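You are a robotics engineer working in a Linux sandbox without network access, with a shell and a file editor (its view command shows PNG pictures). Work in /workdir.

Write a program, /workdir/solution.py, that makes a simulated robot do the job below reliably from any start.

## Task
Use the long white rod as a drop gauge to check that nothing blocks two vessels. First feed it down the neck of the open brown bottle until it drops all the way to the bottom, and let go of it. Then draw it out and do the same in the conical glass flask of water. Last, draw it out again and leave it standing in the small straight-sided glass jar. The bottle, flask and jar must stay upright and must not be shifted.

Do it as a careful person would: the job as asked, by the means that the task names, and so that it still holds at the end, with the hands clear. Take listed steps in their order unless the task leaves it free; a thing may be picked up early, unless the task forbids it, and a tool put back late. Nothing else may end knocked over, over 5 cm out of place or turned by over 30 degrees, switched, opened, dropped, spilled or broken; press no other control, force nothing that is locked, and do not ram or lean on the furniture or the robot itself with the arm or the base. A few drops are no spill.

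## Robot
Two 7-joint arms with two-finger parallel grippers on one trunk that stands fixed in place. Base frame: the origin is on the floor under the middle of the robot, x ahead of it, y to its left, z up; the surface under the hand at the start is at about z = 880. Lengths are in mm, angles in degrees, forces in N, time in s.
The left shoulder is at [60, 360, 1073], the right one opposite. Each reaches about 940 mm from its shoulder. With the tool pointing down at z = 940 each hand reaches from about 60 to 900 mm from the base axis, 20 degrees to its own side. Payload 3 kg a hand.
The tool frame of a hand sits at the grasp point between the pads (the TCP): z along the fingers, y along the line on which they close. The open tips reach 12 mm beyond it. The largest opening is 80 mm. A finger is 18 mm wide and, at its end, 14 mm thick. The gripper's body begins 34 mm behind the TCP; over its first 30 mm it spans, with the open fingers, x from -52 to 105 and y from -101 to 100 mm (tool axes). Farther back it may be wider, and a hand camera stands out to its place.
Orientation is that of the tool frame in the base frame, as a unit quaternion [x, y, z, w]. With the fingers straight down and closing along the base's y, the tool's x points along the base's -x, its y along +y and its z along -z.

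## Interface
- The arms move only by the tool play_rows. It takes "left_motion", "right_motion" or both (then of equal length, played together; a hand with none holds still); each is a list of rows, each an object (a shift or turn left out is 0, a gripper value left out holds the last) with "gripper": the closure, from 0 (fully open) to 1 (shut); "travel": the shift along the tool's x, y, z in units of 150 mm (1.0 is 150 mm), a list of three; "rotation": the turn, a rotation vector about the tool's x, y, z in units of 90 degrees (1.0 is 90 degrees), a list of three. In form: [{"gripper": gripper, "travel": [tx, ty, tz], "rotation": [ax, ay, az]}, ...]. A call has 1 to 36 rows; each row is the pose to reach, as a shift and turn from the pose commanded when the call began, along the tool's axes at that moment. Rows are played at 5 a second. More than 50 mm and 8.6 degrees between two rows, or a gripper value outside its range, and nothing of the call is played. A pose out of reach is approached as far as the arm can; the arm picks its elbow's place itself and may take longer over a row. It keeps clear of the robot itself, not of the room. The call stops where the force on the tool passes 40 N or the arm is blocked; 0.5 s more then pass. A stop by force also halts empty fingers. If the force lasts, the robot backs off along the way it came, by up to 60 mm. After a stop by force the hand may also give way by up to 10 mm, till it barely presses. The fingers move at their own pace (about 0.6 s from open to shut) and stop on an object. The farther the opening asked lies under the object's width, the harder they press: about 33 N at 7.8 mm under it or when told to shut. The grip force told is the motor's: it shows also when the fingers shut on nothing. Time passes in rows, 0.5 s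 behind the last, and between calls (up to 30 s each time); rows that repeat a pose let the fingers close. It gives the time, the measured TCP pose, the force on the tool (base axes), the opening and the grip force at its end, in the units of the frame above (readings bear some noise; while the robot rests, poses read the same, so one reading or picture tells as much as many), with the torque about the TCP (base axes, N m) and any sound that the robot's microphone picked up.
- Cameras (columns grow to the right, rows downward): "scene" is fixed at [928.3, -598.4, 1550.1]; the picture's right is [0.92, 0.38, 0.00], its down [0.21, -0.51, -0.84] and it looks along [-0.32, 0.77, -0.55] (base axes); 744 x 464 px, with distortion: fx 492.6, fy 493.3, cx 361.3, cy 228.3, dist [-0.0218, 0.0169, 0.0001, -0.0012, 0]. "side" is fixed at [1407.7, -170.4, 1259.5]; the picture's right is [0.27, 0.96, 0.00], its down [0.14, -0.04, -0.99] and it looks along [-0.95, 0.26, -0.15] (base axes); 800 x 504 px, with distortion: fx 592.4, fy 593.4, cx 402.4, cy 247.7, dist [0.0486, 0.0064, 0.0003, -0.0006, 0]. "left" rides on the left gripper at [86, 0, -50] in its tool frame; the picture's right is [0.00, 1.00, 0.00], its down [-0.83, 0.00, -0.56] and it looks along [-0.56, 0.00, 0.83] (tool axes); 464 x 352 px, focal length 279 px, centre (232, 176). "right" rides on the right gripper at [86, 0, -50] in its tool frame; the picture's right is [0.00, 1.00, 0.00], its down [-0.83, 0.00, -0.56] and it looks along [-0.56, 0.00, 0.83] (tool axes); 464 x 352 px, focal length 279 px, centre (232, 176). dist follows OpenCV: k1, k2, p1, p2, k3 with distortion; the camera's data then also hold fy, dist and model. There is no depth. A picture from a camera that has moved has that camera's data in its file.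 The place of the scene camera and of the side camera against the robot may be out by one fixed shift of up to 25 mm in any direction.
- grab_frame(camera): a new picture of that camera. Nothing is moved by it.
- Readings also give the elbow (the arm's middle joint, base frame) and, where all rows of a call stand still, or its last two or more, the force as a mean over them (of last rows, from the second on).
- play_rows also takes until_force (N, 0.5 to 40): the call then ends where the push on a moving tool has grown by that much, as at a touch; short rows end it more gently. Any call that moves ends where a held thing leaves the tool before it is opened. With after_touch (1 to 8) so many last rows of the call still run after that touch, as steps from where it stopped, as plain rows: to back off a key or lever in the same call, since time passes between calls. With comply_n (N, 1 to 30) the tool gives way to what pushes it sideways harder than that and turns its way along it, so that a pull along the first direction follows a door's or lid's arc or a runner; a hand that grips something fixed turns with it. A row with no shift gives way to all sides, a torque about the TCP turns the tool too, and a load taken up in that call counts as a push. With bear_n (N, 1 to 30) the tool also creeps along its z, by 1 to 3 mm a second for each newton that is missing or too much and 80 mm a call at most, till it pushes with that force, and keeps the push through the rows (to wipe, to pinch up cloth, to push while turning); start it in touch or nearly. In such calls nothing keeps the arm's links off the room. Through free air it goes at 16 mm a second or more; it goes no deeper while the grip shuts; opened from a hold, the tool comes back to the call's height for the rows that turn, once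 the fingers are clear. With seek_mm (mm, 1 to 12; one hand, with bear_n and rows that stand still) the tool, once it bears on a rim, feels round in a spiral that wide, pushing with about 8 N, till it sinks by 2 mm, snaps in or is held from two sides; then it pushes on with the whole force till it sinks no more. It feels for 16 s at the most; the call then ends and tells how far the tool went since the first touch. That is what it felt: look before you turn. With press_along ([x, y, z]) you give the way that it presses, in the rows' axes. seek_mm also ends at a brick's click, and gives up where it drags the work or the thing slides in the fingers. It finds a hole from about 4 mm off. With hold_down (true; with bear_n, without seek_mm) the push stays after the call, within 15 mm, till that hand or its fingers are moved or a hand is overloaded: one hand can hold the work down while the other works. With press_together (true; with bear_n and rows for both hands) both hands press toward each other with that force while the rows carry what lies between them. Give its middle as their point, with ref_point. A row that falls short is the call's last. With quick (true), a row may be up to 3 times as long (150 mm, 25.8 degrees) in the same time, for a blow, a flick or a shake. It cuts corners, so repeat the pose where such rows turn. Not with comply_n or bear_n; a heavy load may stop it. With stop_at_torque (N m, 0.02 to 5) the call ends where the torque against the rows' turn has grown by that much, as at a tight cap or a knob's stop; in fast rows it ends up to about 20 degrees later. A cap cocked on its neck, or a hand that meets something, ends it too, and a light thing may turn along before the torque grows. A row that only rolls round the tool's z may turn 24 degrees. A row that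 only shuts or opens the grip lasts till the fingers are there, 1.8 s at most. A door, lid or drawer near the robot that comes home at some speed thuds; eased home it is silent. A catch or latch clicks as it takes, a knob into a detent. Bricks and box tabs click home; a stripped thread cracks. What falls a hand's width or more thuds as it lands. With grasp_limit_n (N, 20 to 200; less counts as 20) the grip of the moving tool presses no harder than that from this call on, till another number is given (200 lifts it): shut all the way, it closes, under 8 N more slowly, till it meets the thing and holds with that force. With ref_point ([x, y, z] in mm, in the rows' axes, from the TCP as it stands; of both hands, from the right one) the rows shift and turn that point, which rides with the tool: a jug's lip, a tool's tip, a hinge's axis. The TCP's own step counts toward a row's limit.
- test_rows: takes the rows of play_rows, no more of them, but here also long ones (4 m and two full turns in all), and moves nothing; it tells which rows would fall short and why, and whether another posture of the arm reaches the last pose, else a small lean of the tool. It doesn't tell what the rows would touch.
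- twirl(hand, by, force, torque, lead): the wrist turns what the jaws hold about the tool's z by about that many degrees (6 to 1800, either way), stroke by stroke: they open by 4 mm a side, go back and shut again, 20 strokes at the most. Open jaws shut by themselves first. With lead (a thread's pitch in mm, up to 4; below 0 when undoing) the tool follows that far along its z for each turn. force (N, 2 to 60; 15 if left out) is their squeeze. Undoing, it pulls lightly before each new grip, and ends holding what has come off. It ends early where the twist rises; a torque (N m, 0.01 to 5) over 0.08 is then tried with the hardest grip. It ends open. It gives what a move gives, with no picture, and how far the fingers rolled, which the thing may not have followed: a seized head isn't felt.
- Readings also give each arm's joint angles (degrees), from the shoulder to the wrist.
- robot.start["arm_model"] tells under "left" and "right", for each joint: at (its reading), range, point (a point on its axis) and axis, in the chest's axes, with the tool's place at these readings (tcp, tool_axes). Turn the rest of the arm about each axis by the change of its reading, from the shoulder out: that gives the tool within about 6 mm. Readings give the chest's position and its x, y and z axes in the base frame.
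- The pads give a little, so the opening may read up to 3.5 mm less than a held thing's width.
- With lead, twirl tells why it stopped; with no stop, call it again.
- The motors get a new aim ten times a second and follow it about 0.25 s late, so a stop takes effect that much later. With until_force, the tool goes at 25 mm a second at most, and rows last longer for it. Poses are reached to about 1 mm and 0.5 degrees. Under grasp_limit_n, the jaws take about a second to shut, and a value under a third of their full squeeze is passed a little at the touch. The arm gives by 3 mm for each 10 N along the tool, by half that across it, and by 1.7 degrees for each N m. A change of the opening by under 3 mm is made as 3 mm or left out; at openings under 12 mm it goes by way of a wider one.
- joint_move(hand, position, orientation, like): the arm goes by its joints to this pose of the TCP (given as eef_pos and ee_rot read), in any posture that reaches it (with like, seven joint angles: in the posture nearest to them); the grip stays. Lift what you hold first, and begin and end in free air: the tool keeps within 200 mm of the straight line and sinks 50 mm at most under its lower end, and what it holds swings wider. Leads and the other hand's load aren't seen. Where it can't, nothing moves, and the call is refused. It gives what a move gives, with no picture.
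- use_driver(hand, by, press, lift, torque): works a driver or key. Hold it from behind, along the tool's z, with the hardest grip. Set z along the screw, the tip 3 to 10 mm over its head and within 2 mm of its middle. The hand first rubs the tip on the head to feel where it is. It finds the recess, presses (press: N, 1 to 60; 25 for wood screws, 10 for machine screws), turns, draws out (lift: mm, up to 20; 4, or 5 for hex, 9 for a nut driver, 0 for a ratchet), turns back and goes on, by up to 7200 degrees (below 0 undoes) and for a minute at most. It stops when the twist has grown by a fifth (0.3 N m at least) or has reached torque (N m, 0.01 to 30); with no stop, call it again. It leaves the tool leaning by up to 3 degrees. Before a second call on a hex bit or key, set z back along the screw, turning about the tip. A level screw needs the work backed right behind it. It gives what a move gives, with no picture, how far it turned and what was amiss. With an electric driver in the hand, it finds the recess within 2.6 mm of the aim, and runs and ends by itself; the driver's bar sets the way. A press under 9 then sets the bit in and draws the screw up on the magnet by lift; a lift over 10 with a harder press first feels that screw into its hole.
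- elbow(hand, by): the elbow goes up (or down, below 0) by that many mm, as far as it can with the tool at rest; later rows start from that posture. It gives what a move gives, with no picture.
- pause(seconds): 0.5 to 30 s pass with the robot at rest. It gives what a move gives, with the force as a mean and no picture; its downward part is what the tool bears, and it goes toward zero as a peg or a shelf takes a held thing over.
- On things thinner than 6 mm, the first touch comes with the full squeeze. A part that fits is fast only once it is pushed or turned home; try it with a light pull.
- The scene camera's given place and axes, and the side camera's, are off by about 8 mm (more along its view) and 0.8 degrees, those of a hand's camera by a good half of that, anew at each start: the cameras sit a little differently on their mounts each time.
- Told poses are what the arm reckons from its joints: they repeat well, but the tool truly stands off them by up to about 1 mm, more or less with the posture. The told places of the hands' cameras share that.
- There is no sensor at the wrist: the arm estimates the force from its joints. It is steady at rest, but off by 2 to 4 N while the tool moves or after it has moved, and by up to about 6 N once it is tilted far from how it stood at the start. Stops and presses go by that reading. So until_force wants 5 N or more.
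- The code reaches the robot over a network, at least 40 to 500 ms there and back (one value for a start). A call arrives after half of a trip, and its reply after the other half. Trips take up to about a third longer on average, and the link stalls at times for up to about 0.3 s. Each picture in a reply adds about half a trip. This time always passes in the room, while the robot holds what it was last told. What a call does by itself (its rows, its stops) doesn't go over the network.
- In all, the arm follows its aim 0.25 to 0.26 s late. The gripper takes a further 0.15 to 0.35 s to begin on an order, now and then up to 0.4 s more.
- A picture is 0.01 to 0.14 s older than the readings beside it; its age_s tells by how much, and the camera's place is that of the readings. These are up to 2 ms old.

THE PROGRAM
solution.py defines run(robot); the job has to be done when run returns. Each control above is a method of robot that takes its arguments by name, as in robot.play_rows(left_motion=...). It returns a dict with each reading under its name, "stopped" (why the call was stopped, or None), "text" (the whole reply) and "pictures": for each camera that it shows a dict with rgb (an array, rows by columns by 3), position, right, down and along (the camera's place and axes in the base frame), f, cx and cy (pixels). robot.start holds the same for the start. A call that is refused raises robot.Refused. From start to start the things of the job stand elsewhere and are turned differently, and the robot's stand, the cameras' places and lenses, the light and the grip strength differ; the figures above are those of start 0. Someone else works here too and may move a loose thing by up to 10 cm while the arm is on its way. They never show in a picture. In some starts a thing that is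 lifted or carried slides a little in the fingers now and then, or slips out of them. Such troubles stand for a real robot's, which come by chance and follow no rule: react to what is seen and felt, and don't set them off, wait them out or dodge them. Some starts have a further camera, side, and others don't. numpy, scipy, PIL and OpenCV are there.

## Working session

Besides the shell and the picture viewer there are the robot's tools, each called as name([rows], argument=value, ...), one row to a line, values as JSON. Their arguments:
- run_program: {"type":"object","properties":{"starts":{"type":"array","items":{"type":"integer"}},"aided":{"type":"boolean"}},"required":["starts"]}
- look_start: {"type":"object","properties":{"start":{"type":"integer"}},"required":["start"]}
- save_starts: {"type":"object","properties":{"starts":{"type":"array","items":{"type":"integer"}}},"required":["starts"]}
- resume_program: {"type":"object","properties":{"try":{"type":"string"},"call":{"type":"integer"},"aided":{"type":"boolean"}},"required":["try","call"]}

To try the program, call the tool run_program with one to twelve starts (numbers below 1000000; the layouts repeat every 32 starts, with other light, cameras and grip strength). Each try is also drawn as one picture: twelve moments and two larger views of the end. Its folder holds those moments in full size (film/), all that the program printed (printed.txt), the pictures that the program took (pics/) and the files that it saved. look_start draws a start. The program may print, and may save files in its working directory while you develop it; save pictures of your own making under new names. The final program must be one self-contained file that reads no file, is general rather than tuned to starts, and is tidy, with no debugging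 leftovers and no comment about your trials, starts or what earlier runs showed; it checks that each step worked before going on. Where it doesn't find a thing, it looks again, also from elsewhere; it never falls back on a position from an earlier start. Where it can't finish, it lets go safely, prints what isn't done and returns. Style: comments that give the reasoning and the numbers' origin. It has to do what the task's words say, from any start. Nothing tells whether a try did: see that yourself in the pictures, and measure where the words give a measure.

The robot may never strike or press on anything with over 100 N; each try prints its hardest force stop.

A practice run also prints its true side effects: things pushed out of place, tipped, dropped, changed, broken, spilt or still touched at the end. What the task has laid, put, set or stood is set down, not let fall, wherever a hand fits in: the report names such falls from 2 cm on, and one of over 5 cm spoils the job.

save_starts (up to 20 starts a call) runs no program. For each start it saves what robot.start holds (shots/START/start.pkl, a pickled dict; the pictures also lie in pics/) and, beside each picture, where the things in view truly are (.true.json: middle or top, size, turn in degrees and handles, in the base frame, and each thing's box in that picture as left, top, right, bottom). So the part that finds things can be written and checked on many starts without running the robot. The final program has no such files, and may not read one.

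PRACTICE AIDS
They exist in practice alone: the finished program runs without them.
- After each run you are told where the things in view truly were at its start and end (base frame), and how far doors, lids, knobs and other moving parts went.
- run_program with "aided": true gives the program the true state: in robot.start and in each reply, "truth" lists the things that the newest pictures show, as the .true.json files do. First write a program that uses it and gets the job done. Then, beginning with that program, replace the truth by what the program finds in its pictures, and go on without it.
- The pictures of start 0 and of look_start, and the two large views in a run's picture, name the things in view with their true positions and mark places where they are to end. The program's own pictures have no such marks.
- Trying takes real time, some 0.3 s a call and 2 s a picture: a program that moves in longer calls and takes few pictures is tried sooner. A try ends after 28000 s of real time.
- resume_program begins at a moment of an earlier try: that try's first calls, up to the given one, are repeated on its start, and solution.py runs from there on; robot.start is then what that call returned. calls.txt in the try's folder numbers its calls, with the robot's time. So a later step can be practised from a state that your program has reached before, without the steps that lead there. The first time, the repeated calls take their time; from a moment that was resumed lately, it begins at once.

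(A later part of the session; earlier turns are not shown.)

```bash
cd /workdir/dev && cat p5_job.py; cat build.sh; cat dev_tail.py
```

```text
# ------------------------------------------------------------------------------- the job

class Job(Lookout):
    """Picking up, passing over, feeding in and drawing out."""

    # Setbacks to put up with at each vessel.
    PATIENCE = 12

    def __init__(self, robot):
        super().__init__(robot)
        self.home = None    # where the rod was picked up: bench that is known to be free
        self.fed_to = None  # the vessel on whose bottom the rod was let go

    def container(self):
        """The vessel in which the rod stands, if it does."""
        if self.resting is not None and self.resting[0, 2] > BENCH + ROD_LENGTH / 2:
            return min(self.vessels, key=lambda v: norm(v.foot - self.resting[1]))
        return None

    def grip(self, arm, rod):
        """Shut the fingers on the rod, whose ends are `rod`."""
        self.jaws(arm, 0)
        # The pads give by up to 3.5 mm.
        if not ROD_RADIUS < arm.opening < 2 * ROD_RADIUS + 3:
            self.jaws(arm, AJAR)
            why = "the fingers did not close on the rod"
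            raise Trouble(why) if self.holder else self.lose_rod(why)
        held = (rod - arm.pos) @ arm.rot * (1, 0, 1)
        self.holder, self.held = arm, held[np.argsort(norm(held))]
        self.resting = self.fed_to = None

    def let_go(self, arm):
        self.jaws(arm, AJAR)
        self.shift(arm, -BACK_OFF * arm.rot[:, 2], 50)

    # ---- off the bench

    def pick_poses(self, spot, way, tilt):
        """Tool poses high over, near over and on the lying rod. The finger's lower corner,
        9 mm off its middle, ends level with the rod's underside."""
        axis = axis_of(self.resting)
        cos, sin, _ = heading(tilt).T[..., None]
        rot = frame(sin * axis - cos * Z, np.cross(Z, axis) * way[:, None])
        low = (along(self.resting, spot) - rot[:, :, 2] * (FINGER_TIP - ROD_RADIUS)
               + (9 * np.abs(sin) - ROD_RADIUS * (1 - cos)) * Z)
        return low[:, None] + np.outer((TALLEST + 40, 70, 0), Z), np.repeat(rot[:, None], 3, 1)

    def pick_up(self, goal):
        """Pinch the lying rod off the bench, best with the hand that will not feed it."""
        spot, way, tilt = grid((15.0, 30, 50, 70, 100, 130, 150, 170, 185), (-1, 1), (0.0, -15, 15, -30, 30, -42, 42))
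        feeding = {arm: self.best_slant(arm, goal)[0] for arm in self.arms}
        plans = []
        for arm in self.arms:
            q, cost = self.rate(arm, *self.pick_poses(spot, way, tilt), opening=AJAR, rod=False, partner=False)
            # Nearer the middle the rod pries less at the pads, nearer an end it is easier to pass on.
            cost += np.abs(tilt) / 8 + ((np.abs(spot - ROD_LENGTH / 2) - 45) / 40) ** 2
            plans.append((cost + min(feeding[self.other(arm)], feeding[arm] + 3), q, arm))
        cost, q, arm = min(plans, key=lambda plan: plan[0].min())
        self.park(self.other(arm))
        self.jaws(arm, AJAR)
        best = [self.travel_best(arm, q, cost)]
        pos, rot = (p[0] for p in self.pick_poses(spot[best], way[best], tilt[best]))
        if self.glide(arm, pos[1], rot[1], 25, touch=True):
            for vessel in self.vessels:
                vessel.sure = False
            raise Trouble("the hand met something high over the rod")
        rod, score = fit_lying([self.snap(arm)], self.resting)
        if score < 1.5 * self.ROD_SEEN:
            raise self.lose_rod("the rod is no longer where it lay")
        self.resting = rod
        pos, rot = (p[0] for p in self.pick_poses(spot[best], way[best], tilt[best]))
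        # The tips pass the rod's middle by only 4 mm, so the bench is found by touch.
        if self.glide(arm, pos[2] + 7 * Z, rot[2], 25, touch=True):
            raise self.lose_rod("the hand met something on its way down to the rod")
        if not self.shift(arm, -14 * Z, 5, touch=True):
            raise self.lose_rod("the fingers did not find the bench")
        self.shift(arm, 1.5 * Z, 5)
        self.grip(arm, rod)
        if self.home is None:
            self.home = rod
        self.shift(arm, pos[0] - pos[2], 70)

    # ---- from hand to hand

    def grip_suits(self, vessel):
        """Whether the holder can feed the rod as it has it now: by its end, well between the
        pads, at a slant, and with no much better offer from the other hand."""
        axis = axis_of(self.held)
        if not (15 < np.degrees(np.arctan2(axis[0], axis[2])) < 72 and -self.held[0] @ axis < GRIP_BELOW_TOP + 8
                and norm(np.cross(self.held[0], axis)) < 7):
            return False
        own = self.feed_paths(self.holder, self.held, vessel)[1].min()
        return own < self.best_slant(self.other(self.holder), vessel)[0] + 5

    def meeting(self, giver, taker, grip):
        """Draw places and ways for the hands to meet. Returns for each the giver's and the
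        taker's postures, the line on which the taker's jaws close, and the cost."""
        count = 600
        # The places lie between the things, so that there is bench under them.
        corners = np.vstack([self.home] + [vessel.foot for vessel in self.vessels])
        middle = self.random.dirichlet(np.ones(len(corners)) / 2, count) @ corners
        middle[:, 2] = BENCH + self.random.uniform(190, 380, count)
        axis = heading(azimuth_of(taker.shoulder - giver.shoulder) + self.random.uniform(-50, 50, count),
                       self.random.uniform(-25, 25, count))

        def best_roll(arm, held, way):
            """Of three rolls round the rod the best: postures short of the rod and on it."""
            jaw = unit(np.cross(axis, self.random.normal(size=(3, count, 3)))).reshape(-1, 3)
            pos, rot = hold_pose(held, np.tile(middle + way * ROD_LENGTH / 2, (3, 1)), np.tile(way, (3, 1)), jaw)
            q, cost = self.rate(arm, np.stack([pos - BACK_OFF * rot[..., 2], pos], 1), np.stack([rot, rot], 1),
                                opening=AJAR, rod=False, partner=False)
            cost[self.sag_gap(arm, q[:, 1], held) < 10] = np.inf
            pick = cost.reshape(3, count).argmin(0) * count + np.arange(count)
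            return q[pick], cost[pick], jaw[pick]

        q_give, give_cost, _ = best_roll(giver, self.held, axis)
        q_take, take_cost, jaw = best_roll(taker, grip, -axis)
        apart = np.min([ball_gap(*giver.balls(q_give[:, i], AJAR), *taker.balls(q_take[:, k], AJAR))
                        for i, k in ((1, 0), (1, 1), (0, 1))], 0)
        cost = give_cost + take_cost + np.where(apart < 20, np.inf, np.maximum(0, 1 - apart / 70))
        return q_give[:, 1:], q_take[:, 0], jaw, cost + (middle[:, 2] - BENCH) / 100

    def pass_over(self, goal):
        """Give the rod to the other hand, which takes the free end with a grip fit for `goal`."""
        giver, taker = self.holder, self.other(self.holder)
        grip = slanted_grip(self.best_slant(taker, goal)[1])
        q_give, q_take, jaw, cost = self.meeting(giver, taker, grip)
        self.park(taker)
        best = self.travel_best(giver, q_give, cost)
        side = self.look([taker], along(self.carried(), (0, 70, 135, 200)), 270,
                         lambda az, el: 5 * (1 - (heading(az, -el) @ giver.rot[:, 1]) ** 2) + ((el - 50) / 25) ** 2)
        if not self.see_held(side):
            raise Trouble("the held rod is not seen")
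        self.held = (slide([side], self.carried(), 60) - giver.pos) @ giver.rot
        top, tip = self.carried()
        pos, rot = hold_pose(grip, top, unit(top - tip), jaw[best])
        pos, rot = np.array([pos - BACK_OFF * rot[:, 2], pos]), np.array([rot, rot])
        q, cost = self.rate(taker, pos[None], rot[None], q_take[best], least=0, opening=AJAR, rod=False)
        if not np.isfinite(cost[0]):
            self.held = self.held[np.argsort(norm(self.held))]
            raise Trouble("the rod has moved in the fingers")
        self.jaws(taker, AJAR)
        self.travel_best(taker, q, cost)
        if self.glide(taker, pos, rot, 25, touch=True):
            raise Trouble("the hands met on the way to the rod")
        self.grip(taker, self.carried())
        self.let_go(giver)
        self.park(giver)

    # ---- into a vessel

    @staticmethod
    def approaches(arm, vessel, tilts):
        """Directions in which a hand may point at a vessel, leans of the rod toward the hand
        (as sideways run for 1 mm of height), and costs. A lean gains reach, but it narrows the
        neck, and a leaning rod that comes loose swings upright."""
        off, tilt = grid(np.arange(-90.0, 91.0, 15.0), tilts)
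        azimuth = azimuth_of(vessel.foot - arm.shoulder) + off
        return azimuth, -heading(azimuth) * np.tan(np.radians(tilt))[:, None], 0.4 * (off / 60) ** 2 + 0.25 * tilt

    @staticmethod
    def stroke(vessel, middle, lean_high, lean_low):
        """Tips and axes of the rod from over the mouth down to the bottom, its axis always
        through the point `middle` in the neck."""
        share = np.linspace(0, 1, 5)[:, None]
        height = vessel.height + HOVER + share * (vessel.floor - vessel.height - HOVER)
        up = lean_high[:, None] + share * (lean_low - lean_high)[:, None] + Z
        return middle[..., None, :] + (height - vessel.neck) * up, -unit(up)

    @staticmethod
    def leaning_axis(vessel, tip, azimuth):
        """Axis of a rod that stands on `tip` and leans toward the hand to within 3.5 mm of the
        rim, so that it has next to no way to fall, and falls to a known side."""
        return unit(tip - vessel.at(vessel.height) + (vessel.bore - ROD_RADIUS - 3.5) * heading(azimuth))

    def feed_poses(self, held, vessel, azimuth, lean):
        """Tool poses down the stroke, with the rod leant, and with the hand drawn back."""
        # In a wide vessel the rod goes down off the middle, so that it leans by 9 degrees only:
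        # at 15 its tip is apt to skid on the glass.
        aside = max(0, vessel.bore - ROD_RADIUS - (vessel.height - vessel.floor) * np.tan(np.radians(9)))
        tip, axis = self.stroke(vessel, vessel.at(vessel.neck) - aside * heading(azimuth), lean, lean)
        last = self.leaning_axis(vessel, tip[:, -1], azimuth)[:, None]
        pos, rot = hold_pose(held, tip[:, [0, 1, 2, 3, 4, 4, 4]], np.hstack([axis, last, last]),
                             heading(azimuth + 90)[:, None])
        pos[:, -1] -= BACK_OFF * rot[:, -1, :, 2]
        return pos, rot

    def feed_paths(self, arm, held, vessel):
        """Ways to feed the rod in: postures, costs, directions and leans."""
        azimuth, lean, cost = self.approaches(arm, vessel, (0.0, 4.0, 8.0, 11.0))
        q, strain = self.rate(arm, *self.feed_poses(held, vessel, azimuth, lean), opening=AJAR, rod=False, partner=False)
        # The other hand has to watch from the side, which is easier if it comes from there.
        across = heading(azimuth - azimuth_of(vessel.foot - self.other(arm).shoulder))[:, 0]
        return q, cost + strain + across ** 2, azimuth, lean

    def best_slant(self, arm, vessel):
        """The least cost at which an arm can feed a vessel, and the slant for it."""
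        return min((self.feed_paths(arm, slanted_grip(s), vessel)[1].min() + abs(s - 42) / 60, s) for s in SLANTS)

    def feed(self, vessel):
        """Feed the held rod down to the vessel's bottom and let go of it."""
        arm = self.holder
        self.park(self.other(arm))
        q, cost, azimuth, lean = self.feed_paths(arm, self.held, vessel)
        best = [self.travel_best(arm, q, cost)]
        azimuth, lean = azimuth[best], lean[best]
        side = self.watch(arm, vessel, q[best[0], ::2])
        for _ in range(4):
            self.recheck(vessel, side)
            if not self.see_held(side):
                raise Trouble("the held rod is not seen")
            pos, rot = (p[0] for p in self.feed_poses(self.held, vessel, azimuth, lean))
            # The part of the rod that will pass the neck may be off its line by a third of the room there.
            off = along(self.carried(), (70, ROD_LENGTH)) - along(pos[0] + self.held @ rot[0].T, (70, ROD_LENGTH))
            if norm(off[:, :2]).max() < min(5, (vessel.bore - ROD_RADIUS) / 3):
                break
            if not np.isfinite(self.rate(arm, pos[None], rot[None], arm.q, least=0, opening=AJAR, rod=False)[1][0]):
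                raise Trouble("the rod has turned in the fingers")
            self.glide(arm, pos[0], rot[0], 40)
            side = self.snap(side.arm)
        else:
            raise Trouble(f"the rod does not come to rest over the {vessel.name}")
        # Briskly as far as a rod that has slid is still off the bottom, then gently.
        down = unit(pos[4] - pos[0])
        if self.glide(arm, [pos[0], pos[4] - (SLIDE + 6) * down], rot[:2], 25, touch=True):
            vessel.sure = False
            raise Trouble(f"the rod met something above the bottom of the {vessel.name}")
        if not self.glide(arm, pos[4] + 14 * down, rot[4], 8, touch=True):
            raise Trouble(f"the rod did not reach the bottom of the {vessel.name}")
        # The tip is on the bottom now, which tells how far the rod has slid.
        self.held = self.held + axis_of(self.held) * (vessel.at(vessel.floor) - self.carried()[1]) @ down
        self.shift(arm, -1.5 * down, 5)
        tip = self.carried()[1]
        self.glide(arm, *hold_pose(self.held, tip, self.leaning_axis(vessel, tip, azimuth[0]), heading(azimuth[0] + 90)), 20)
        self.resting, self.holder, self.fed_to = self.carried(), None, vessel
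        self.let_go(arm)
        if not self.see_standing(vessel, [self.snap(side.arm), self.snap(arm)]):
            raise self.lose_rod(f"the rod is not seen in the {vessel.name}")

    # ---- out of a vessel

    def draw_poses(self, rod, held, vessel, azimuth, lean):
        """Tool poses short of the standing rod, on it, with it clear of the bottom and the rim,
        and up the stroke."""
        middle = vessel.at(vessel.neck)
        centred = np.broadcast_to((middle - rod[1]) * (1, 1, 0) / (vessel.neck - vessel.floor), lean.shape)
        tip, axis = (p[:, [4, 4, 4, 3, 2, 1, 0]] for p in self.stroke(vessel, middle, lean, centred))
        tip[:, :2], axis[:, :2] = rod[1], axis_of(rod)
        tip[:, 2] += 4 * Z
        pos, rot = hold_pose(held, tip, axis, heading(azimuth + 90)[:, None])
        pos[:, 0] -= BACK_OFF * rot[:, 0, :, 2]
        return pos, rot

    def draw_out(self, vessel, goal):
        """Take the rod out of `vessel`, if possible with a grip that also serves for `goal`."""
        onward = {(arm, slant): self.feed_paths(arm, slanted_grip(slant), goal)[1].min()
                  for arm in self.arms for slant in SLANTS}
        passed_on = min(onward.values()) + 4
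        plans = []
        for arm, slant in onward:
            azimuth, lean, cost = self.approaches(arm, vessel, (0.0, 4.0, 8.0, 11.0))
            q, strain = self.rate(arm, *self.draw_poses(self.resting, slanted_grip(slant), vessel, azimuth, lean),
                                  opening=AJAR, rod=False, partner=False)
            across = heading(azimuth - azimuth_of(vessel.foot - self.other(arm).shoulder))[:, 0]
            plans.append((cost + strain + across ** 2 + min(onward[arm, slant], passed_on), q, arm, slant, azimuth, lean))
        cost, q, arm, slant, azimuth, lean = min(plans, key=lambda plan: plan[0].min())
        self.park(self.other(arm))
        self.jaws(arm, AJAR)
        best = [self.travel_best(arm, q, cost)]
        side, own = self.watch(arm, vessel, q[best[0], ::2]), self.snap(arm)
        if not self.see_standing(vessel, [side, own]):
            vessel.sure = False
            raise self.lose_rod(f"the rod is not seen in the {vessel.name}")
        self.recheck(vessel, side)
        rod = self.resting
        pos, rot = (p[0] for p in self.draw_poses(rod, slanted_grip(slant), vessel, azimuth[best], lean[best]))
        if self.glide(arm, pos[:2], rot[:2], 25, touch=True):
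            vessel.sure = False
            raise self.lose_rod("the hand met something on its way to the rod")
        self.grip(arm, rod)
        self.glide(arm, pos[2], rot[2], 15)
        self.glide(arm, pos[3:5], rot[3:5], 40)
        # With two thirds of the rod out, its angle can be checked before the tip comes to the neck.
        self.see_held(self.snap(side.arm), 2 / 3 * ROD_LENGTH)
        pos, rot = (p[0] for p in self.draw_poses(rod, self.held, vessel, azimuth[best], lean[best]))
        self.glide(arm, pos[4:], rot[4:], 40)

    # ---- the whole, and what to do when it goes wrong

    def gauge(self, vessel):
        """From whatever state things are in, have the rod let go on the vessel's bottom."""
        self.find_missing()
        if self.fed_to is vessel is self.container():
            return
        if self.container():
            self.draw_out(self.container(), vessel)
        elif self.holder is None:
            self.pick_up(vessel)
        # A second pass brings it back to the first hand.
        for _ in range(2):
            if not self.grip_suits(vessel):
                self.pass_over(vessel)
        self.feed(vessel)

    def back_off(self):
        """Draw the hands out of close quarters the way they came, and the free ones away."""
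        for arm in self.free_arms():
            if self.gap(arm, arm.q[None])[0] < 20 or arm.pos[2] < BENCH + BACK_OFF:
                self.let_go(arm)
        if self.holder:
            up = -axis_of(self.carried())
            rise = BENCH + TALLEST + HOVER - self.carried()[1, 2]
            if rise > 5:
                self.shift(self.holder, rise * (up / up[2] if up[2] > 0.8 else Z), 40)
        for arm in self.free_arms():
            self.park(arm)

    def lay_down(self):
        """Lay the held rod back where it came from, tip first so that it is felt to arrive."""
        arm = self.holder
        for vessel in self.vessels:
            vessel.sure = True  # those that were not found do not stand on that spot
        azimuth, way = grid(np.arange(0, 360, 15.0), (-90, 90))
        tip = (self.home.mean(0) + heading(azimuth) * ROD_LENGTH / 2)[:, None] + np.outer((TALLEST + 60, 100, 30), Z)
        pos, rot = hold_pose(self.held, tip, heading(azimuth, -5)[:, None], heading(azimuth + way)[:, None])
        best = self.travel_best(arm, *self.rate(arm, pos, np.repeat(rot, 3, 1)))
        if self.glide(arm, pos[best, 2], rot[best, 0], 25, touch=True) or not self.shift(arm, -40 * Z, 8, touch=True):
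            raise Trouble("the bench is not free")
        self.resting, self.holder = self.carried(), None
        self.let_go(arm)

    def attempt(self, step, *arguments):
        """Try a step until it works or patience runs out, and tell whether it worked."""
        for count in range(self.PATIENCE):
            self.setbacks = count
            try:
                if count:
                    self.back_off()
                step(*arguments)
                return True
            except (Trouble, self.robot.Refused) as trouble:
                print(f"Setback: {trouble}.")
        return False

    def finish(self):
        """Leave the hands empty and clear of everything."""
        self.back_off()
        if self.holder:
            self.lay_down()
            self.back_off()


def run(robot):
    job = Job(robot)
    for index, vessel in enumerate(job.vessels):
        if not job.attempt(job.gauge, vessel):
            print("Not done: the rod has not been stood in the " + ", the ".join(v.name for v in job.vessels[index:]) + ".")
            break
        print(f"The rod went down to the bottom of the {vessel.name} and stands there.")
    if not job.attempt(job.finish):
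        print("Not done: the hands are not clear" + (", and the rod is still held." if job.holder else "."))
#!/bin/bash
cd /workdir/dev
cat p1_base.py p2_sight.py p3_motion.py p4_look.py p5_job.py > final.py
if [ "$1" = final ]; then cp final.py ../solution.py; else cat final.py dev_tail.py > ../solution.py; fi


_run = run


def run(robot):
    import sys, traceback
    sys.path.insert(0, '/workdir/dev')
    import rec as _rec, importlib
    importlib.reload(_rec)
    r = _rec.Rec(robot)
    r.hook(globals())
    try:
        _run(r)
    except Exception:
        print(traceback.format_exc()[-900:])
    r.save()
```

```bash
cd /workdir/dev && sed -n 55,135p p2_sight.py; cat rec.py; cat stats.py; cat tr.sh; grep held_draw_out ../runs/008_*/trace.txt
```

```text
    def shows(self, points):
        return self.sees(*self.project(points))

    def trust(self, points):
        """Weight of this picture for points; beyond half a metre they get too few pixels."""
        return np.minimum(1, 500 / norm(points - self.eye)) ** 2

    def edge_field(self, blur):
        """Direction of the local edge as cosine and sine of its doubled angle, so that light
        and dark lines and steps all count alike. Its length goes from 0 in the picture's own
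        grain to 1, which lets faint glass weigh as much as bold clutter."""
        if blur not in self.fields:
            gx, gy = (cv2.Scharr(self.grey, cv2.CV_32F, *d, scale=1 / 32) for d in ((1, 0), (0, 1)))
            energy = gx ** 2 + gy ** 2
            grain = 4 * np.median(energy[self.grey < 250]) + 0.05
            field = np.dstack([gy ** 2 - gx ** 2, -2 * gx * gy]) / (energy + grain)[..., None]
            self.fields[blur] = cv2.GaussianBlur(field, (0, 0), blur)
        return self.fields[blur]

    def edges(self, points, tangents, pitch):
        """How well the picture has an edge at each point and along its tangent, from -1 to 1,
        and whether the point is in view. The blur bridges a search grid of that pitch."""
        pixels, depths = self.project(points)
        blur = np.clip(np.round(1.8 * pitch * self.focal / max(depths.mean(), 50)) / 2, 0.5, 3)
        x, y = np.moveaxis(unit(self.project(points + tangents)[0] - pixels), -1, 0)
        field = self.sample(self.edge_field(blur), pixels)
        seen = self.sees(pixels, depths)
        return seen * (field[..., 0] * (x * x - y * y) + field[..., 1] * 2 * x * y), seen

    def dark_outline(self, light, points, tangents, inside, reach):
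        """Where the outline of a dark thing runs, within `reach` pixels of the expected points:
        its pixels, its outward normals, and which of them were found."""
        pixels = self.project(points)[0]
        normals = unit(self.project(points + tangents)[0] - pixels)[:, ::-1] * (-1, 1)
        normals *= np.sign(dot(normals, pixels - self.project(inside)[0]))[:, None]
        steps = np.arange(-reach, reach + 0.01, 0.1)
        outer, inner = (self.sample(light, pixels[:, None] + (steps[:, None] + d) * normals[:, None])
                        for d in (0.7, -0.7))
        # Contrast picks the step out of the dark; the middle of its slope places it finely.
        strongest = steps[((outer - inner) / (outer + inner + 0.05)).argmax(1)]
        rise = (outer - inner) * (np.abs(steps - strongest[:, None]) < 2)
        weights = np.maximum(0, rise - 0.7 * rise.max(1, keepdims=True)) + 1e-9
        offsets = weights @ steps / weights.sum(1)
        found = (rise.max(1) > 0.02) & (np.abs(offsets) < reach - 0.3)
        return pixels + normals * offsets[:, None], normals, found


def summit(places, scores):
    """The best place, finer than the grid: the mean of those round it that score nearly as well."""
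    best = scores.argmax()
    near = np.abs(places - places[best]).reshape(len(scores), -1).max(1) < 6
    weights = near * np.maximum(0, scores - scores[best] + 0.07 * abs(scores[best]) + 1e-9)
    return np.tensordot(weights, places, 1) / weights.sum()


def leaders(places, scores, least, apart=70):
    """Indices of up to three best places that score at least so much and lie well apart."""
    for _ in range(3):
        best = scores.argmax()
        if scores[best] < least:
            return
        yield best
        scores = np.where(norm(places - places[best]) < apart, -1, scores)


# ------------------------------------------------------------------------------- vessels

class Vessel:
    """An upright vessel of revolution, and how it looks. Heights count from the bench."""

    def __init__(self, name, profile, rings, bore, neck, floor, clear=True):
        self.name = name
        self.profile = np.array(profile, float)  # (height, outer radius), bottom to top
        self.rings = rings  # circles that show as lines: height, radius, half the arc that shows
        self.height = self.profile[-1, 0]
        self.bore = bore    # inner radius of the mouth
        self.neck = neck    # height of the middle of the narrow part
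        self.floor = floor  # height of the inner bottom
        self.clear = clear  # whether it can be seen through
        self.foot = None    # middle of the underside, as far as it is known
        self.sure = False   # whether close looks have borne that out
import pickle,numpy as np,traceback,time
class Rec:
    """Records all calls of a try."""
    def __init__(s,robot):
        s.r=robot; s.start=robot.start; s.Refused=robot.Refused; s.log=[]; s.tag=''; s.truth={}; s.job=None
        s.note(robot.start); s.f=open('trace.txt','w'); s.clock=0
    def note(s,rep):
        s.moved=''
        for t in rep.get('truth',[]) or []:
            o=s.truth.get(t['name'])
            if o is not None:
                d=np.array(t['centre'])-o['centre']
                rod='stirring' in t['name']
                if np.linalg.norm(d)>2.5 and not(rod and (s.job is None or s.job.holder is not None or o['centre'][2]>900)):
                    s.moved+=f" MOVED {t['name']} {o['centre']}->{t['centre']}"; print(len(s.log)+1,s.moved)
            s.truth[t['name']]=t
    def __getattr__(s,name):
        def call(**kw):
            import sys
            fr=sys._getframe(1); names=[]
            while fr:
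                names.append(fr.f_code.co_name); fr=fr.f_back
            where='<'.join(n for n in names[1:8] if n not in('call','run','_run','attempt','gauge','travel','travel_best','<module>'))
            try: rep=getattr(s.r,name)(**kw)
            except s.r.Refused as e:
                s.f.write(f'{len(s.log)+1} {name} {where} REFUSED {e}\n'); s.f.flush(); s.log.append(dict(name=name,kw=kw,rep=None,where=where)); raise
            s.note(rep); j=s.job
            s.clock=rep.get('clock',s.clock)
            e=dict(name=name,kw=kw,rep=rep,tag=s.tag,where=where,truth=dict(s.truth))
            if j is not None:
                e['state']=dict(holder=j.holder and j.holder.name,held=None if j.held is None else j.held.copy(),resting=None if j.resting is None else j.resting.copy(),feet=[None if v.foot is None else v.foot.copy() for v in j.vessels],arms={a.name:(a.pos.copy(),a.rot.copy(),a.q.copy(),a.opening) for a in j.arms},cam={a.name:a.camera_error.copy() for a in j.arms})
            s.log.append(e)
            h=kw.get('hand') or kw.get('camera') or ('left' if 'left_motion' in kw else 'right')
            line=f"{len(s.log)} {s.clock} {name} {h} {where} {rep.get('stopped') or ''}"
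            if h+'_eef_pos' in rep: line+=f" p={rep[h+'_eef_pos']} F={rep[h+'_force']} o={rep[h+'_opening']} g={rep[h+'_gripper_force']} q={[round(a) for a in rep[h+'_joint angles']]}"
            for k in rep:
                if 'sound' in k or 'hear' in k: line+=f' {k}={rep[k]}'
            t=[t for t in rep.get('truth',[]) if 'stirring' in t['name']]
            if t:
                t=t[0]; line+=f" ROD {t['centre']} {t['yaw']} {t['tilt']}"
                if j is not None and j.holder is not None and j.holder.name+'_eef_pos' in rep:
                    from scipy.spatial.transform import Rotation as R
                    n=j.holder.name; inhand=(np.array(t['centre'])-rep[n+'_eef_pos'])@R.from_quat(rep[n+'_ee_rot']).as_matrix()
                    line+=f" inhand_err={(inhand-j.held.mean(0)).round(1)}"
            s.f.write(line+s.moved+'\n'); s.f.flush()
            return rep
        return call
    def hook(s,G):
        import sys
        np.set_printoptions(precision=2,suppress=True,linewidth=200)
        init=G['Job'].__init__
        def new(j,robot): init(j,robot); s.job=j
        G['Job'].__init__=new
        s.fits=[]; s.t0=time.process_time()
        def rodnote(kind,rod,q):
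            t=s.truth.get('white stirring rod'); line=f'   FIT {kind} q={q:.2f}'
            if t:
                c=np.array(t['centre'])-rod.mean(0); a=rod[1]-rod[0]; a=a/np.linalg.norm(a); al=c@a
                line+=f" lat={np.linalg.norm(c-al*a):.1f} along={al:.1f} dtilt={np.degrees(np.arccos(abs(a[2])))-min(t['tilt'],180-t['tilt']):.1f}"
            s.f.write(line+'\n')
        def wrap(name,after):
            fn=G[name]
            def g(*a,**k):
                r=fn(*a,**k); after(r,*a); return r
            G[name]=g
        wrap('fit_lying',lambda r,*a:rodnote('lying',*r))
        wrap('fit_standing',lambda r,*a:rodnote('standing_'+a[1].name,*r))
        wrap('fit_held',lambda r,side,own,h,span:rodnote('held_'+sys._getframe(3).f_code.co_name,own.pos+r[0]@own.rot.T,r[1]))
        N=dict(bottle="lab bottle",flask="conical flask",jar="rod jar")
        like=G['Vessel'].likeness
        def likeness(v,shots,feet,pitch):
            sc=like(v,shots,feet,pitch); t=s.truth.get(N[v.name]); line=f'   LIKE {v.name} {sys._getframe(1).f_code.co_name} p={pitch} q={sc.max():.2f}'
            if t: line+=f" err={(feet[sc.argmax()]-t['centre'])[:2]}"
            s.f.write(line+'\n'); return sc
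        G['Vessel'].likeness=likeness
        def pr(*a):
            print(len(s.log),*a); s.f.write('   PRINT '+' '.join(map(str,a))+'\n')
        G['print']=pr
    def save(s):
        s.f.write(f'   CPU {time.process_time()-s.t0:.0f}\n'); s.f.flush()
        pickle.dump(dict(start=s.start,log=s.log),open('log.pkl','wb'))
import sys,re,glob,numpy as np
from collections import defaultdict
np.set_printoptions(precision=2,suppress=True,linewidth=170)
R=defaultdict(list)
for p in sys.argv[1:]:
  for f in glob.glob(f'/workdir/runs/{p}_*/trace.txt'):
    n=0
    for l in open(f):
        w=l.split()
        if w[0].isdigit(): n=w[0]
        if w[0] in('FIT','LIKE'):
            key=w[1] if w[0]=='FIT' else ' '.join(w[1:4])
            v=[float(x) for x in re.findall(r'-?\d+\.\d*',l[l.index('q='):])]
            if w[0]=='LIKE' and len(v)==3: v=[v[0],np.hypot(v[1],v[2])]
            R[key].append((v,f.split('/')[3]+':'+n))
for k,L in sorted(R.items()):
    q=np.array([v[0] for v,_ in L]); o=f'{k:28} n={len(L):3} q med {np.median(q):.2f} min {q.min():.2f} {L[q.argmin()][1]:16}'
    M=[(v,n) for v,n in L if len(v)>1]
    if M:
        e=np.abs([v[1:] for v,_ in M]); o+=f' err med {np.median(e,0)} max {e.max(0)} {M[e[:,0].argmax()][1]}'
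    print(o)
#!/bin/bash
# tr.sh dir from to
sed -n "$2,$3p" /workdir/runs/$1/trace.txt | sed -e 's/stopped in row \([0-9]*\) ([a-z]* hand): \(.\{30\}\).* p=/STOP r\1 \2 p=/' -e 's/travel<travel_best<//' -e 's/ q=\[[^]]*\]//' -e 's/\.0\b//g' -e 's/joint_move/jm/' -e 's/play_rows/pr/' -e 's/grab_frame/gf/' | cut -c1-260
../runs/008_start0/trace.txt:   FIT held_draw_out q=0.70 lat=1.9 along=28.5 dtilt=1.0
../runs/008_start0/trace.txt:   FIT held_draw_out q=0.55 lat=0.8 along=-0.3 dtilt=0.9
../runs/008_start12/trace.txt:   FIT held_draw_out q=0.57 lat=2.9 along=-0.3 dtilt=-0.2
../runs/008_start12/trace.txt:   FIT held_draw_out q=0.60 lat=1.9 along=4.4 dtilt=0.1
../runs/008_start18/trace.txt:   FIT held_draw_out q=0.87 lat=0.7 along=0.5 dtilt=0.3
../runs/008_start18/trace.txt:   FIT held_draw_out q=0.73 lat=0.8 along=-0.5 dtilt=0.1
../runs/008_start5/trace.txt:   FIT held_draw_out q=0.91 lat=1.1 along=-2.3 dtilt=-0.2
../runs/008_start5/trace.txt:   FIT held_draw_out q=0.43 lat=1.4 along=0.6 dtilt=6.0
```

```bash
cd /workdir/dev && grep -n held_draw_out ../runs/008_start0/trace.txt ../runs/008_start5/trace.txt; n=$(grep -n held_draw_out ../runs/008_start0/trace.txt | head -1 | cut -d: -f1); ./tr.sh 008_start0 $((n-14)) $((n+30)); echo ------; n=$(grep -n held_draw_out ../runs/008_start5/trace.txt | tail -1 | cut -d: -f1); ./tr.sh 008_start5 $((n-14)) $((n+25))
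```

```text
../runs/008_start0/trace.txt:102:   FIT held_draw_out q=0.70 lat=1.9 along=28.5 dtilt=1.0
../runs/008_start0/trace.txt:156:   FIT held_draw_out q=0.55 lat=0.8 along=-0.3 dtilt=0.9
../runs/008_start5/trace.txt:207:   FIT held_draw_out q=0.91 lat=1.1 along=-2.3 dtilt=-0.2
../runs/008_start5/trace.txt:242:   FIT held_draw_out q=0.43 lat=1.4 along=0.6 dtilt=6.0
71 143.3 pr left jaws<draw_out  p=[695.5, 335.1, 1094.9] F=[-2, 1.1, -1.3] o=36 g=0.1 ROD [724, 316, 985] -55 176
72 144.6 jm left draw_out  p=[698, 332.9, 1097.7] F=[-3, 1.9, -0.6] o=36 g=0.1 ROD [724, 316, 985] -55 176
73 146.7 jm right look<watch<draw_out  p=[614, -250.3, 1330.4] F=[0, -1.7, 1.3] o=79.7 g=0 ROD [724, 316, 985] -55 176
74 148.8 jm right look<watch<draw_out  p=[631.3, 137.7, 1201] F=[1.4, -1.8, 1.1] o=79.7 g=0.1 ROD [724, 316, 985] -55 176
75 148.8 gf right snap<look<watch<draw_out  ROD [724, 316, 985] -55 176
76 148.8 gf left snap<draw_out  ROD [724, 316, 985] -55 176
   FIT standing_bottle q=0.60 lat=1.3 along=-0.1 dtilt=-0.5
   LIKE bottle recheck p=0.7 q=0.64 err=[0.55 0.1 ]
77 152.4 pr left glide<draw_out  p=[720.9, 317.4, 1057.3] F=[-2.4, 0.1, 0.2] o=36 g=0.1 ROD [724, 316, 985] -55 176
78 154.8 pr left jaws<grip<draw_out  p=[721, 317.5, 1057.5] F=[-2.1, -0.8, 0.9] o=7.9 g=33.4 ROD [723, 316, 985] -55 176
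79 156.5 pr left glide<draw_out  p=[730.4, 309.4, 1060.4] F=[-3, 1.2, -0.9] o=7.9 g=33.1 ROD [729, 311, 988] -54 180 inhand_err=[ 1.6  0.4 -1.2]
80 159.6 pr left glide<draw_out  p=[730.8, 310, 1147.2] F=[-2.4, 0.8, 0.6] o=7 g=32.9 ROD [730, 311, 1047] -59 180 inhand_err=[14.7  0.1 23.3]
81 159.6 gf right snap<draw_out  ROD [730, 311, 1046] -59 180
82 159.6 gf left snap<see_held<draw_out  ROD [730, 311, 1046] -59 180
   FIT held_draw_out q=0.70 lat=1.9 along=28.5 dtilt=1
83 163.7 pr left glide<draw_out  p=[731.5, 309.9, 1236.6] F=[-1.2, 2.2, 0.8] o=7 g=32.9 ROD [730, 312, 1136] -59 179 inhand_err=[14.7  1.6 23.8]
84 167.9 jm right park<pass_over  p=[613.3, -251.7, 1330.4] F=[0.7, 0.7, 2] o=79.7 g=0 ROD [730, 312, 1137] -59 179 inhand_err=[14.4  1.1 23.2]
85 169.8 jm right park<pass_over  p=[390.7, -480.5, 1338.4] F=[1.4, -0.4, 0.6] o=79.7 g=0.1 ROD [730, 311, 1136] -60 179 inhand_err=[14.5  0.7 24.2]
86 172.9 jm left pass_over  p=[615, 168, 1267.9] F=[-0.7, 0.1, 0] o=7 g=33.2 ROD [598, 88, 1210] -7 125 inhand_err=[14.5  0.8 23.4]
87 175.3 jm left pass_over  p=[657.7, 173.6, 1077.1] F=[-2.1, 0.2, -1.2] o=7 g=33.4 ROD [698, 82, 1069] 35 95 inhand_err=[14.4 -0.2 23.7]
88 178.7 jm right look<pass_over  p=[578.5, 44.5, 1205.3] F=[2, -1.3, 1.2] o=79.7 g=0 ROD [697, 82, 1069] 35 95 inhand_err=[14.6  0.3 23.5]
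89 178.7 gf right snap<look<pass_over  ROD [697, 82, 1069] 35 95
90 178.7 gf left snap<see_held<pass_over  ROD [697, 82, 1069] 35 95
   FIT held_pass_over q=0.87 lat=0.3 along=27.6 dtilt=-0.7
91 181.6 pr right jaws<pass_over  p=[578.6, 44.5, 1205.3] F=[1.8, -1.3, 1.4] o=35.8 g=0.1 ROD [697, 82, 1069] 35 95 inhand_err=[ 0.6 -0.1  0.6]
92 184.3 jm right pass_over  p=[708, -21.4, 1089.6] F=[-0.7, -1.3, 0.8] o=35.8 g=0 ROD [697, 82, 1069] 35 95 inhand_err=[ 0.4 -0.1  0.4]
93 187.4 pr right glide<pass_over  p=[725.1, 17.2, 1062.8] F=[0, -3.9, 0.5] o=35.8 g=0 ROD [697, 82, 1069] 35 95 inhand_err=[ 0.6 -0.1  0.6]
94 189.8 pr right jaws<grip<pass_over  p=[725, 17.3, 1061.8] F=[0.3, -3.6, 1] o=7.7 g=32.4 ROD [697, 82, 1069] 35 95 inhand_err=[ 0.5 -0.2  0.5]
95 192.1 pr left jaws<let_go<pass_over  p=[657, 173.8, 1076.7] F=[-1.7, 0.2, -1.1] o=36 g=0.1 ROD [697, 82, 1069] 35 95 inhand_err=[-0.7  0.3 -0.5]
96 194 pr left glide<shift<let_go<pass_over  p=[644.3, 212.7, 1105] F=[-2.7, -2.9, -1.4] o=36 g=0.1 ROD [697, 82, 1069] 35 95 inhand_err=[-0.5  0.3 -0.6]
97 196.7 jm left park<pass_over  p=[391.2, 480.8, 1337.7] F=[-2.1, 1.7, 0.1] o=36 g=0 ROD [696, 82, 1069] 35 95 inhand_err=[-0.2 -0.3 -1.1]
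98 199.1 jm right feed  p=[805.6, -153.1, 1280.2] F=[-0.8, -3.6, -0.4] o=7.4 g=33.1 ROD [776, -107, 1235] -5 50 inhand_err=[-0.3 -0.1 -0.6]
99 200.8 jm right feed  p=[906.5, -137, 1244.3] F=[-1, -4.2, 2.1] o=7.4 g=33.2 ROD [906, -137, 1174] -6 1 inhand_err=[-1.   0.4 -0.9]
100 204.2 jm left look<watch<feed  p=[820.5, 56.2, 1198.6] F=[-1.7, 1.5, 1] o=36 g=0 ROD [905, -138, 1175] -6 1 inhand_err=[-1.2 -0.5 -1.5]
101 206.7 pr left jaws<look<watch<feed  p=[821.2, 56.1, 1199.1] F=[-1.4, 0.9, -0.3] o=79.7 g=0.1 ROD [905, -137, 1174] -6 1 inhand_err=[-0.5  0.2 -0.9]
102 206.7 gf left snap<look<watch<feed  ROD [905, -137, 1174] -6 1
   LIKE flask recheck p=0.7 q=0.39 err=[-1.18  1.06]
103 206.7 gf right snap<see_held<feed  ROD [905, -137, 1174] -6 1
   FIT held_feed q=0.77 lat=0.9 along=-1 dtilt=-0.5
104 208.4 pr right glide<feed  p=[904.9, -133, 1245.1] F=[0.3, -4.5, 1.1] o=7.4 g=32.9 ROD [904, -134, 1175] -6 1 inhand_err=[-1.4  0.2 -0.7]
105 208.4 gf left snap<feed  ROD [904, -134, 1175] -6 1
   LIKE flask recheck p=0.7 q=0.38 err=[-1.18  0.92]
106 208.4 gf right snap<see_held<feed  ROD [904, -134, 1175] -6 1
   FIT held_feed q=0.82 lat=0.1 along=-1.5 dtilt=-0.5
107 215.8 pr right glide<feed  p=[904, -133.4, 1099] F=[-0.1, -1.9, 1.8] o=7.4 g=33.2 ROD [903, -134, 1029] -6 1 inhand_err=[-1.2  0.1 -1.2]
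------
193 453.1 pr left jaws<draw_out  p=[657.9, 14.7, 1211.6] F=[-1.4, -1.7, -0.1] o=36.5 g=0 ROD [797, -133, 984] -64 4
194 455.4 jm left draw_out  p=[764.1, -106.2, 1081.6] F=[-1.9, -2, 1.5] o=36.5 g=0.1 ROD [797, -133, 984] -64 4
195 458.5 jm right look<watch<draw_out  p=[659, -265.6, 1210.4] F=[-1, 1.6, -1.2] o=35.5 g=0 ROD [797, -133, 984] -64 4
196 461.6 pr right jaws<look<watch<draw_out  p=[659.1, -264.9, 1210.8] F=[-0.5, 0.3, -0.7] o=79.8 g=0 ROD [797, -133, 984] -64 4
197 461.6 gf right snap<look<watch<draw_out  ROD [797, -133, 984] -64 4
198 461.6 gf left snap<draw_out  ROD [797, -133, 984] -64 4
   FIT standing_flask q=0.58 lat=1.3 along=-0.2 dtilt=-0.8
   LIKE flask recheck p=0.7 q=0.38 err=[0.53 3.84]
199 465.7 pr left glide<draw_out  p=[794.4, -136.8, 1056.1] F=[-2, -2.5, 2.2] o=36.5 g=0.1 ROD [797, -133, 984] -64 4
200 467.9 pr left jaws<grip<draw_out  p=[794.6, -136.4, 1056.3] F=[-1.9, -2.4, 2.6] o=6.8 g=38.7 ROD [797, -133, 984] -64 4
201 469.9 pr left glide<draw_out  p=[802.1, -124.6, 1059.8] F=[-0.8, -2.6, -0.3] o=6.8 g=39.3 ROD [801, -127, 988] -64 2 inhand_err=[-1.3  0.2  0.7]
202 473.1 pr left glide<draw_out  p=[803.9, -123.1, 1150.5] F=[-2.5, -1.9, -1] o=6.8 g=39 ROD [803, -123, 1078] -59 1 inhand_err=[ 0.1  0.5 -0.3]
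203 473.1 gf right snap<draw_out  ROD [803, -123, 1078] -59 1
204 473.1 gf left snap<see_held<draw_out  ROD [803, -123, 1077] -59 1
   FIT held_draw_out q=0.43 lat=1.4 along=0.6 dtilt=6
205 478 pr left glide<draw_out  p=[794.1, -118.8, 1245.1] F=[-2.7, -1.9, 0.2] o=6.8 g=38.7 ROD [800, -125, 1173] -59 6 inhand_err=[ 0.1 -0.9 -1.2]
206 482.7 jm right park<pass_over  p=[390.6, -480.5, 1338.6] F=[-0.1, 0.1, -1.4] o=79.8 g=0 ROD [800, -125, 1173] -59 6 inhand_err=[ 0.1 -1.2 -1. ]
207 486.3 jm left pass_over  p=[737.9, -41.8, 1262.6] F=[-0.5, -0.9, 1.6] o=6.8 g=38.5 ROD [685, -89, 1247] -40 78 inhand_err=[ 0.4 -0.2 -1.7]
208 488.8 jm left pass_over  p=[670.7, 89.4, 1078.6] F=[-0.6, -0.6, -0.2] o=6.8 g=39.3 ROD [678, 21, 1101] -136 109 inhand_err=[ 0.3 -1.4 -2.1]
209 492.3 jm right look<pass_over  p=[553, 18.8, 1235.6] F=[-1.5, 1.6, 0.1] o=79.8 g=0.1 ROD [678, 21, 1101] -136 109 inhand_err=[ 0.6 -1.5 -1.9]
210 492.3 gf right snap<look<pass_over  ROD [678, 21, 1101] -136 109
211 492.3 gf left snap<see_held<pass_over  ROD [678, 21, 1101] -136 109
   FIT held_pass_over q=0.87 lat=0.9 along=0.2 dtilt=0.3
212 496.1 pr right jaws<pass_over  p=[552.4, 20.3, 1235] F=[-0.6, 0.3, -0.7] o=35.8 g=0.2 ROD [678, 21, 1101] -136 109 inhand_err=[ 1.  -0.9  0.9]
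213 498.6 jm right pass_over  p=[668.9, -75.8, 1160.4] F=[-0.7, 2.6, -0.4] o=35.8 g=0.1 ROD [678, 21, 1101] -136 109 inhand_err=[ 0.9 -0.9  0.8]
214 501.6 pr right glide<pass_over  p=[683.4, -45.8, 1124.3] F=[-0.5, 1.3, 0.3] o=35.8 g=0 ROD [678, 21, 1101] -136 109 inhand_err=[ 1.  -0.9  0.9]
215 503.8 pr right jaws<grip<pass_over  p=[683.4, -45.9, 1124.6] F=[-0.2, 0.8, 0.3] o=7.8 g=39.2 ROD [677, 21, 1101] -137 108 inhand_err=[ 0.9 -0.2  0.9]
216 506 pr left jaws<let_go<pass_over  p=[670.3, 89.8, 1078.5] F=[0.9, -0.2, 1.5] o=35.8 g=0.1 ROD [677, 21, 1101] -137 109 inhand_err=[-0.9  0.  -0.8]
217 508 pr left glide<shift<let_go<pass_over  p=[689.5, 126.8, 1107] F=[-0.9, -2.4, 0.9] o=35.8 g=0 ROD [677, 21, 1101] -137 109 inhand_err=[-0.9 -0.  -0.9]
218 511.3 jm left park<pass_over  p=[390.6, 480.6, 1338.5] F=[1.2, -0.1, -0.1] o=35.8 g=0 ROD [677, 21, 1101] -137 109 inhand_err=[-1.1 -0.5 -0.8]
219 514.7 jm right feed  p=[526.5, -73.8, 1229.7] F=[0.5, 3.1, 1.1] o=7.8 g=38.6 ROD [494, -44, 1174] -33 141 inhand_err=[-0.9 -0.5 -1. ]
220 517.6 jm right feed  p=[415.9, -186.3, 1211.1] F=[-1.2, 3.5, -0.2] o=7.8 g=38.4 ROD [416, -185, 1140] 25 180 inhand_err=[-1.2  0.  -0.7]
221 520.9 jm left look<watch<feed  p=[593.9, 249.3, 1304.9] F=[-0.5, -1.4, 1.6] o=35.8 g=0.1 ROD [416, -185, 1139] 25 180 inhand_err=[-1.3  0.1 -0.4]
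222 523.9 jm left look<watch<feed  p=[609, -99.6, 1163.2] F=[0.2, 1.4, 2.2] o=35.8 g=0 ROD [416, -185, 1139] 25 180 inhand_err=[-1.3  0.  -0.3]
223 526.3 pr left jaws<look<watch<feed  p=[609.2, -99.3, 1163] F=[0, 1.5, 1.9] o=80 g=0 ROD [416, -185, 1139] 25 180 inhand_err=[-1.3  0.1 -0.4]
224 526.3 gf left snap<look<watch<feed  ROD [416, -185, 1139] 25 180
   LIKE jar recheck p=0.7 q=0.30 err=[0.12 1.53]
225 526.3 gf right snap<see_held<feed  ROD [416, -185, 1139] 25 180
   FIT held_feed q=0.84 lat=0.8 along=-1.1 dtilt=0.8
226 532.7 pr right glide<feed  p=[415.8, -185.8, 1104.7] F=[-1.7, 1.8, 0.1] o=7.8 g=39.2 ROD [417, -184, 1033] 24 179 inhand_err=[-0.9 -0.8 -0.1]
```

run_program(starts=[10,11,13,14,16,17], aided=true)

```text
start 10: the program ran to its end; ended at 306 s after 127 calls; force stops 0; side effects: none; picture: runs/009_start10/film.png
truly, at the start (base frame, mm): white stirring rod middle [620.0, 53.0, 884.0], turned -30.0 degrees; lab bottle middle [886.0, -48.0, 948.0], turned -7.0 degrees; conical flask middle [755.0, 164.0, 952.0], turned 16.0 degrees; rod jar middle [684.0, -235.0, 935.0], turned 138.0 degrees
truly, at the end (base frame, mm): white stirring rod middle [665.0, -218.0, 988.0], turned -81.0 degrees; lab bottle middle [886.0, -48.0, 948.0], turned -7.0 degrees; conical flask middle [755.0, 164.0, 952.0], turned 16.0 degrees; rod jar middle [684.0, -235.0, 935.0], turned 138.0 degrees
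65 The rod went down to the bottom of the bottle and stands there.
93 The rod went down to the bottom of the flask and stands there.
122 The rod went down to the bottom of the jar and stands there.

start 11: the program ran to its end; ended at 234 s after 123 calls; force stops 0; side effects: none; picture: runs/009_start11/film.png
truly, at the start (base frame, mm): white stirring rod middle [670.0, 3.0, 884.0], turned -30.0 degrees; lab bottle middle [709.0, 228.0, 948.0], turned -180.0 degrees; conical flask middle [877.0, -109.0, 952.0], turned -126.0 degrees; rod jar middle [707.0, -206.0, 935.0], turned 0.0 degrees
truly, at the end (base frame, mm): white stirring rod middle [686.0, -221.0, 987.0], turned -60.0 degrees; lab bottle middle [707.0, 230.0, 948.0], turned -180.0 degrees; conical flask middle [877.0, -109.0, 952.0], turned -126.0 degrees; rod jar middle [707.0, -206.0, 935.0], turned 0.0 degrees
65 The rod went down to the bottom of the bottle and stands there.
74  MOVED lab bottle [709.0, 228.0, 948.0]->[707.0, 230.0, 948.0]
92 The rod went down to the bottom of the flask and stands there.
119 The rod went down to the bottom of the jar and stands there.

start 13: the program ran to its end; ended at 188 s after 195 calls; force stops 0; side effects: stir rod is still touched; picture: runs/009_start13/film.png
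truly, at the start (base frame, mm): white stirring rod middle [620.0, 53.0, 884.0], turned -30.0 degrees; lab bottle middle [713.0, 241.0, 948.0], turned -38.0 degrees; conical flask middle [604.0, -146.0, 952.0], turned 180.0 degrees; rod jar middle [493.0, -160.0, 935.0], turned 123.0 degrees
truly, at the end (base frame, mm): white stirring rod middle [598.0, 0.0, 1095.0], turned -157.0 degrees; lab bottle middle [713.0, 241.0, 948.0], turned -38.0 degrees; conical flask middle [604.0, -146.0, 952.0], turned 180.0 degrees; rod jar middle [493.0, -160.0, 935.0], turned 123.0 degrees; marker pen middle [784.0, -203.0, 889.0], turned -90.0 degrees
truly, parts that move: yellow spray bottle trigger turns from 0 (shut) to 20 (open) degrees: -0 at the start, -0 to -0 on the way, -0 at the end
57 Setback: the left arm finds no clear way.
63 Setback: the left arm finds no clear way.
69 Setback: the left arm finds no clear way.
75 Setback: the left arm finds no clear way.
81 Setback: the left arm finds no clear way.
87 Setback: the left arm finds no clear way.
93 Setback: the left arm finds no clear way.
99 Setback: the left arm finds no clear way.
105 Setback: the left arm finds no clear way.
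111 Setback: the left arm finds no clear way.
117 Setback: the left arm finds no clear way.
123 Setback: the left arm finds no clear way.
123 Not done: the rod has not been stood in the bottle, the flask, the jar.
129 Setback: the left arm finds no clear way.
135 Setback: the left arm finds no clear way.
141 Setback: the left arm finds no clear way.
147 Setback: the left arm finds no clear way.
153 Setback: the left arm finds no clear way.
159 Setback: the left arm finds no clear way.
165 Setback: the left arm finds no clear way.
171 Setback: the left arm finds no clear way.
177 Setback: the left arm finds no clear way.
183 Setback: the left arm finds no clear way.
189 Setback: the left arm finds no clear way.
195 Setback: the left arm finds no clear way.
195 Not done: the hands are not clear, and the rod is still held.

start 14: the program ran to its end; ended at 307 s after 125 calls; force stops 0; side effects: none; picture: runs/009_start14/film.png
truly, at the start (base frame, mm): white stirring rod middle [620.0, 103.0, 884.0], turned -30.0 degrees; lab bottle middle [634.0, 355.0, 948.0], turned -79.0 degrees; conical flask middle [789.0, -10.0, 952.0], turned -156.0 degrees; rod jar middle [509.0, -33.0, 935.0], turned 64.0 degrees
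truly, at the end (base frame, mm): white stirring rod middle [490.0, -17.0, 987.0], turned -149.0 degrees; lab bottle middle [634.0, 355.0, 948.0], turned -79.0 degrees; conical flask middle [789.0, -10.0, 952.0], turned -156.0 degrees; rod jar middle [509.0, -33.0, 935.0], turned 64.0 degrees
67 The rod went down to the bottom of the bottle and stands there.
96 The rod went down to the bottom of the flask and stands there.
122 The rod went down to the bottom of the jar and stands there.

start 16: the program ran to its end; ended at 285 s after 129 calls; force stops 0; side effects: none; picture: runs/009_start16/film.png
truly, at the start (base frame, mm): white stirring rod middle [620.0, 103.0, 884.0], turned -30.0 degrees; lab bottle middle [794.0, 344.0, 948.0], turned -80.0 degrees; conical flask middle [849.0, 199.0, 952.0], turned -161.0 degrees; rod jar middle [573.0, -201.0, 935.0], turned 128.0 degrees
truly, at the end (base frame, mm): white stirring rod middle [557.0, -181.0, 987.0], turned -48.0 degrees; lab bottle middle [794.0, 344.0, 948.0], turned -80.0 degrees; conical flask middle [849.0, 199.0, 952.0], turned -161.0 degrees; rod jar middle [573.0, -201.0, 935.0], turned 128.0 degrees
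37  MOVED white stirring rod [620.0, 103.0, 884.0]->[616.0, 106.0, 884.0]
64 The rod went down to the bottom of the bottle and stands there.
94 The rod went down to the bottom of the flask and stands there.
124 The rod went down to the bottom of the jar and stands there.

start 17: the program ran to its end; ended at 253 s after 120 calls; force stops 0; side effects: none; picture: runs/009_start17/film.png
truly, at the start (base frame, mm): white stirring rod middle [670.0, 3.0, 884.0], turned -30.0 degrees; lab bottle middle [869.0, 53.0, 948.0], turned 38.0 degrees; conical flask middle [905.0, -106.0, 952.0], turned -147.0 degrees; rod jar middle [656.0, -230.0, 935.0], turned 46.0 degrees
truly, at the end (base frame, mm): white stirring rod middle [639.0, -248.0, 987.0], turned -10.0 degrees; lab bottle middle [869.0, 53.0, 948.0], turned 38.0 degrees; conical flask middle [905.0, -106.0, 952.0], turned -147.0 degrees; rod jar middle [656.0, -230.0, 935.0], turned 46.0 degrees
63 The rod went down to the bottom of the bottle and stands there.
92 The rod went down to the bottom of the flask and stands there.
118 The rod went down to the bottom of the jar and stands there.
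```

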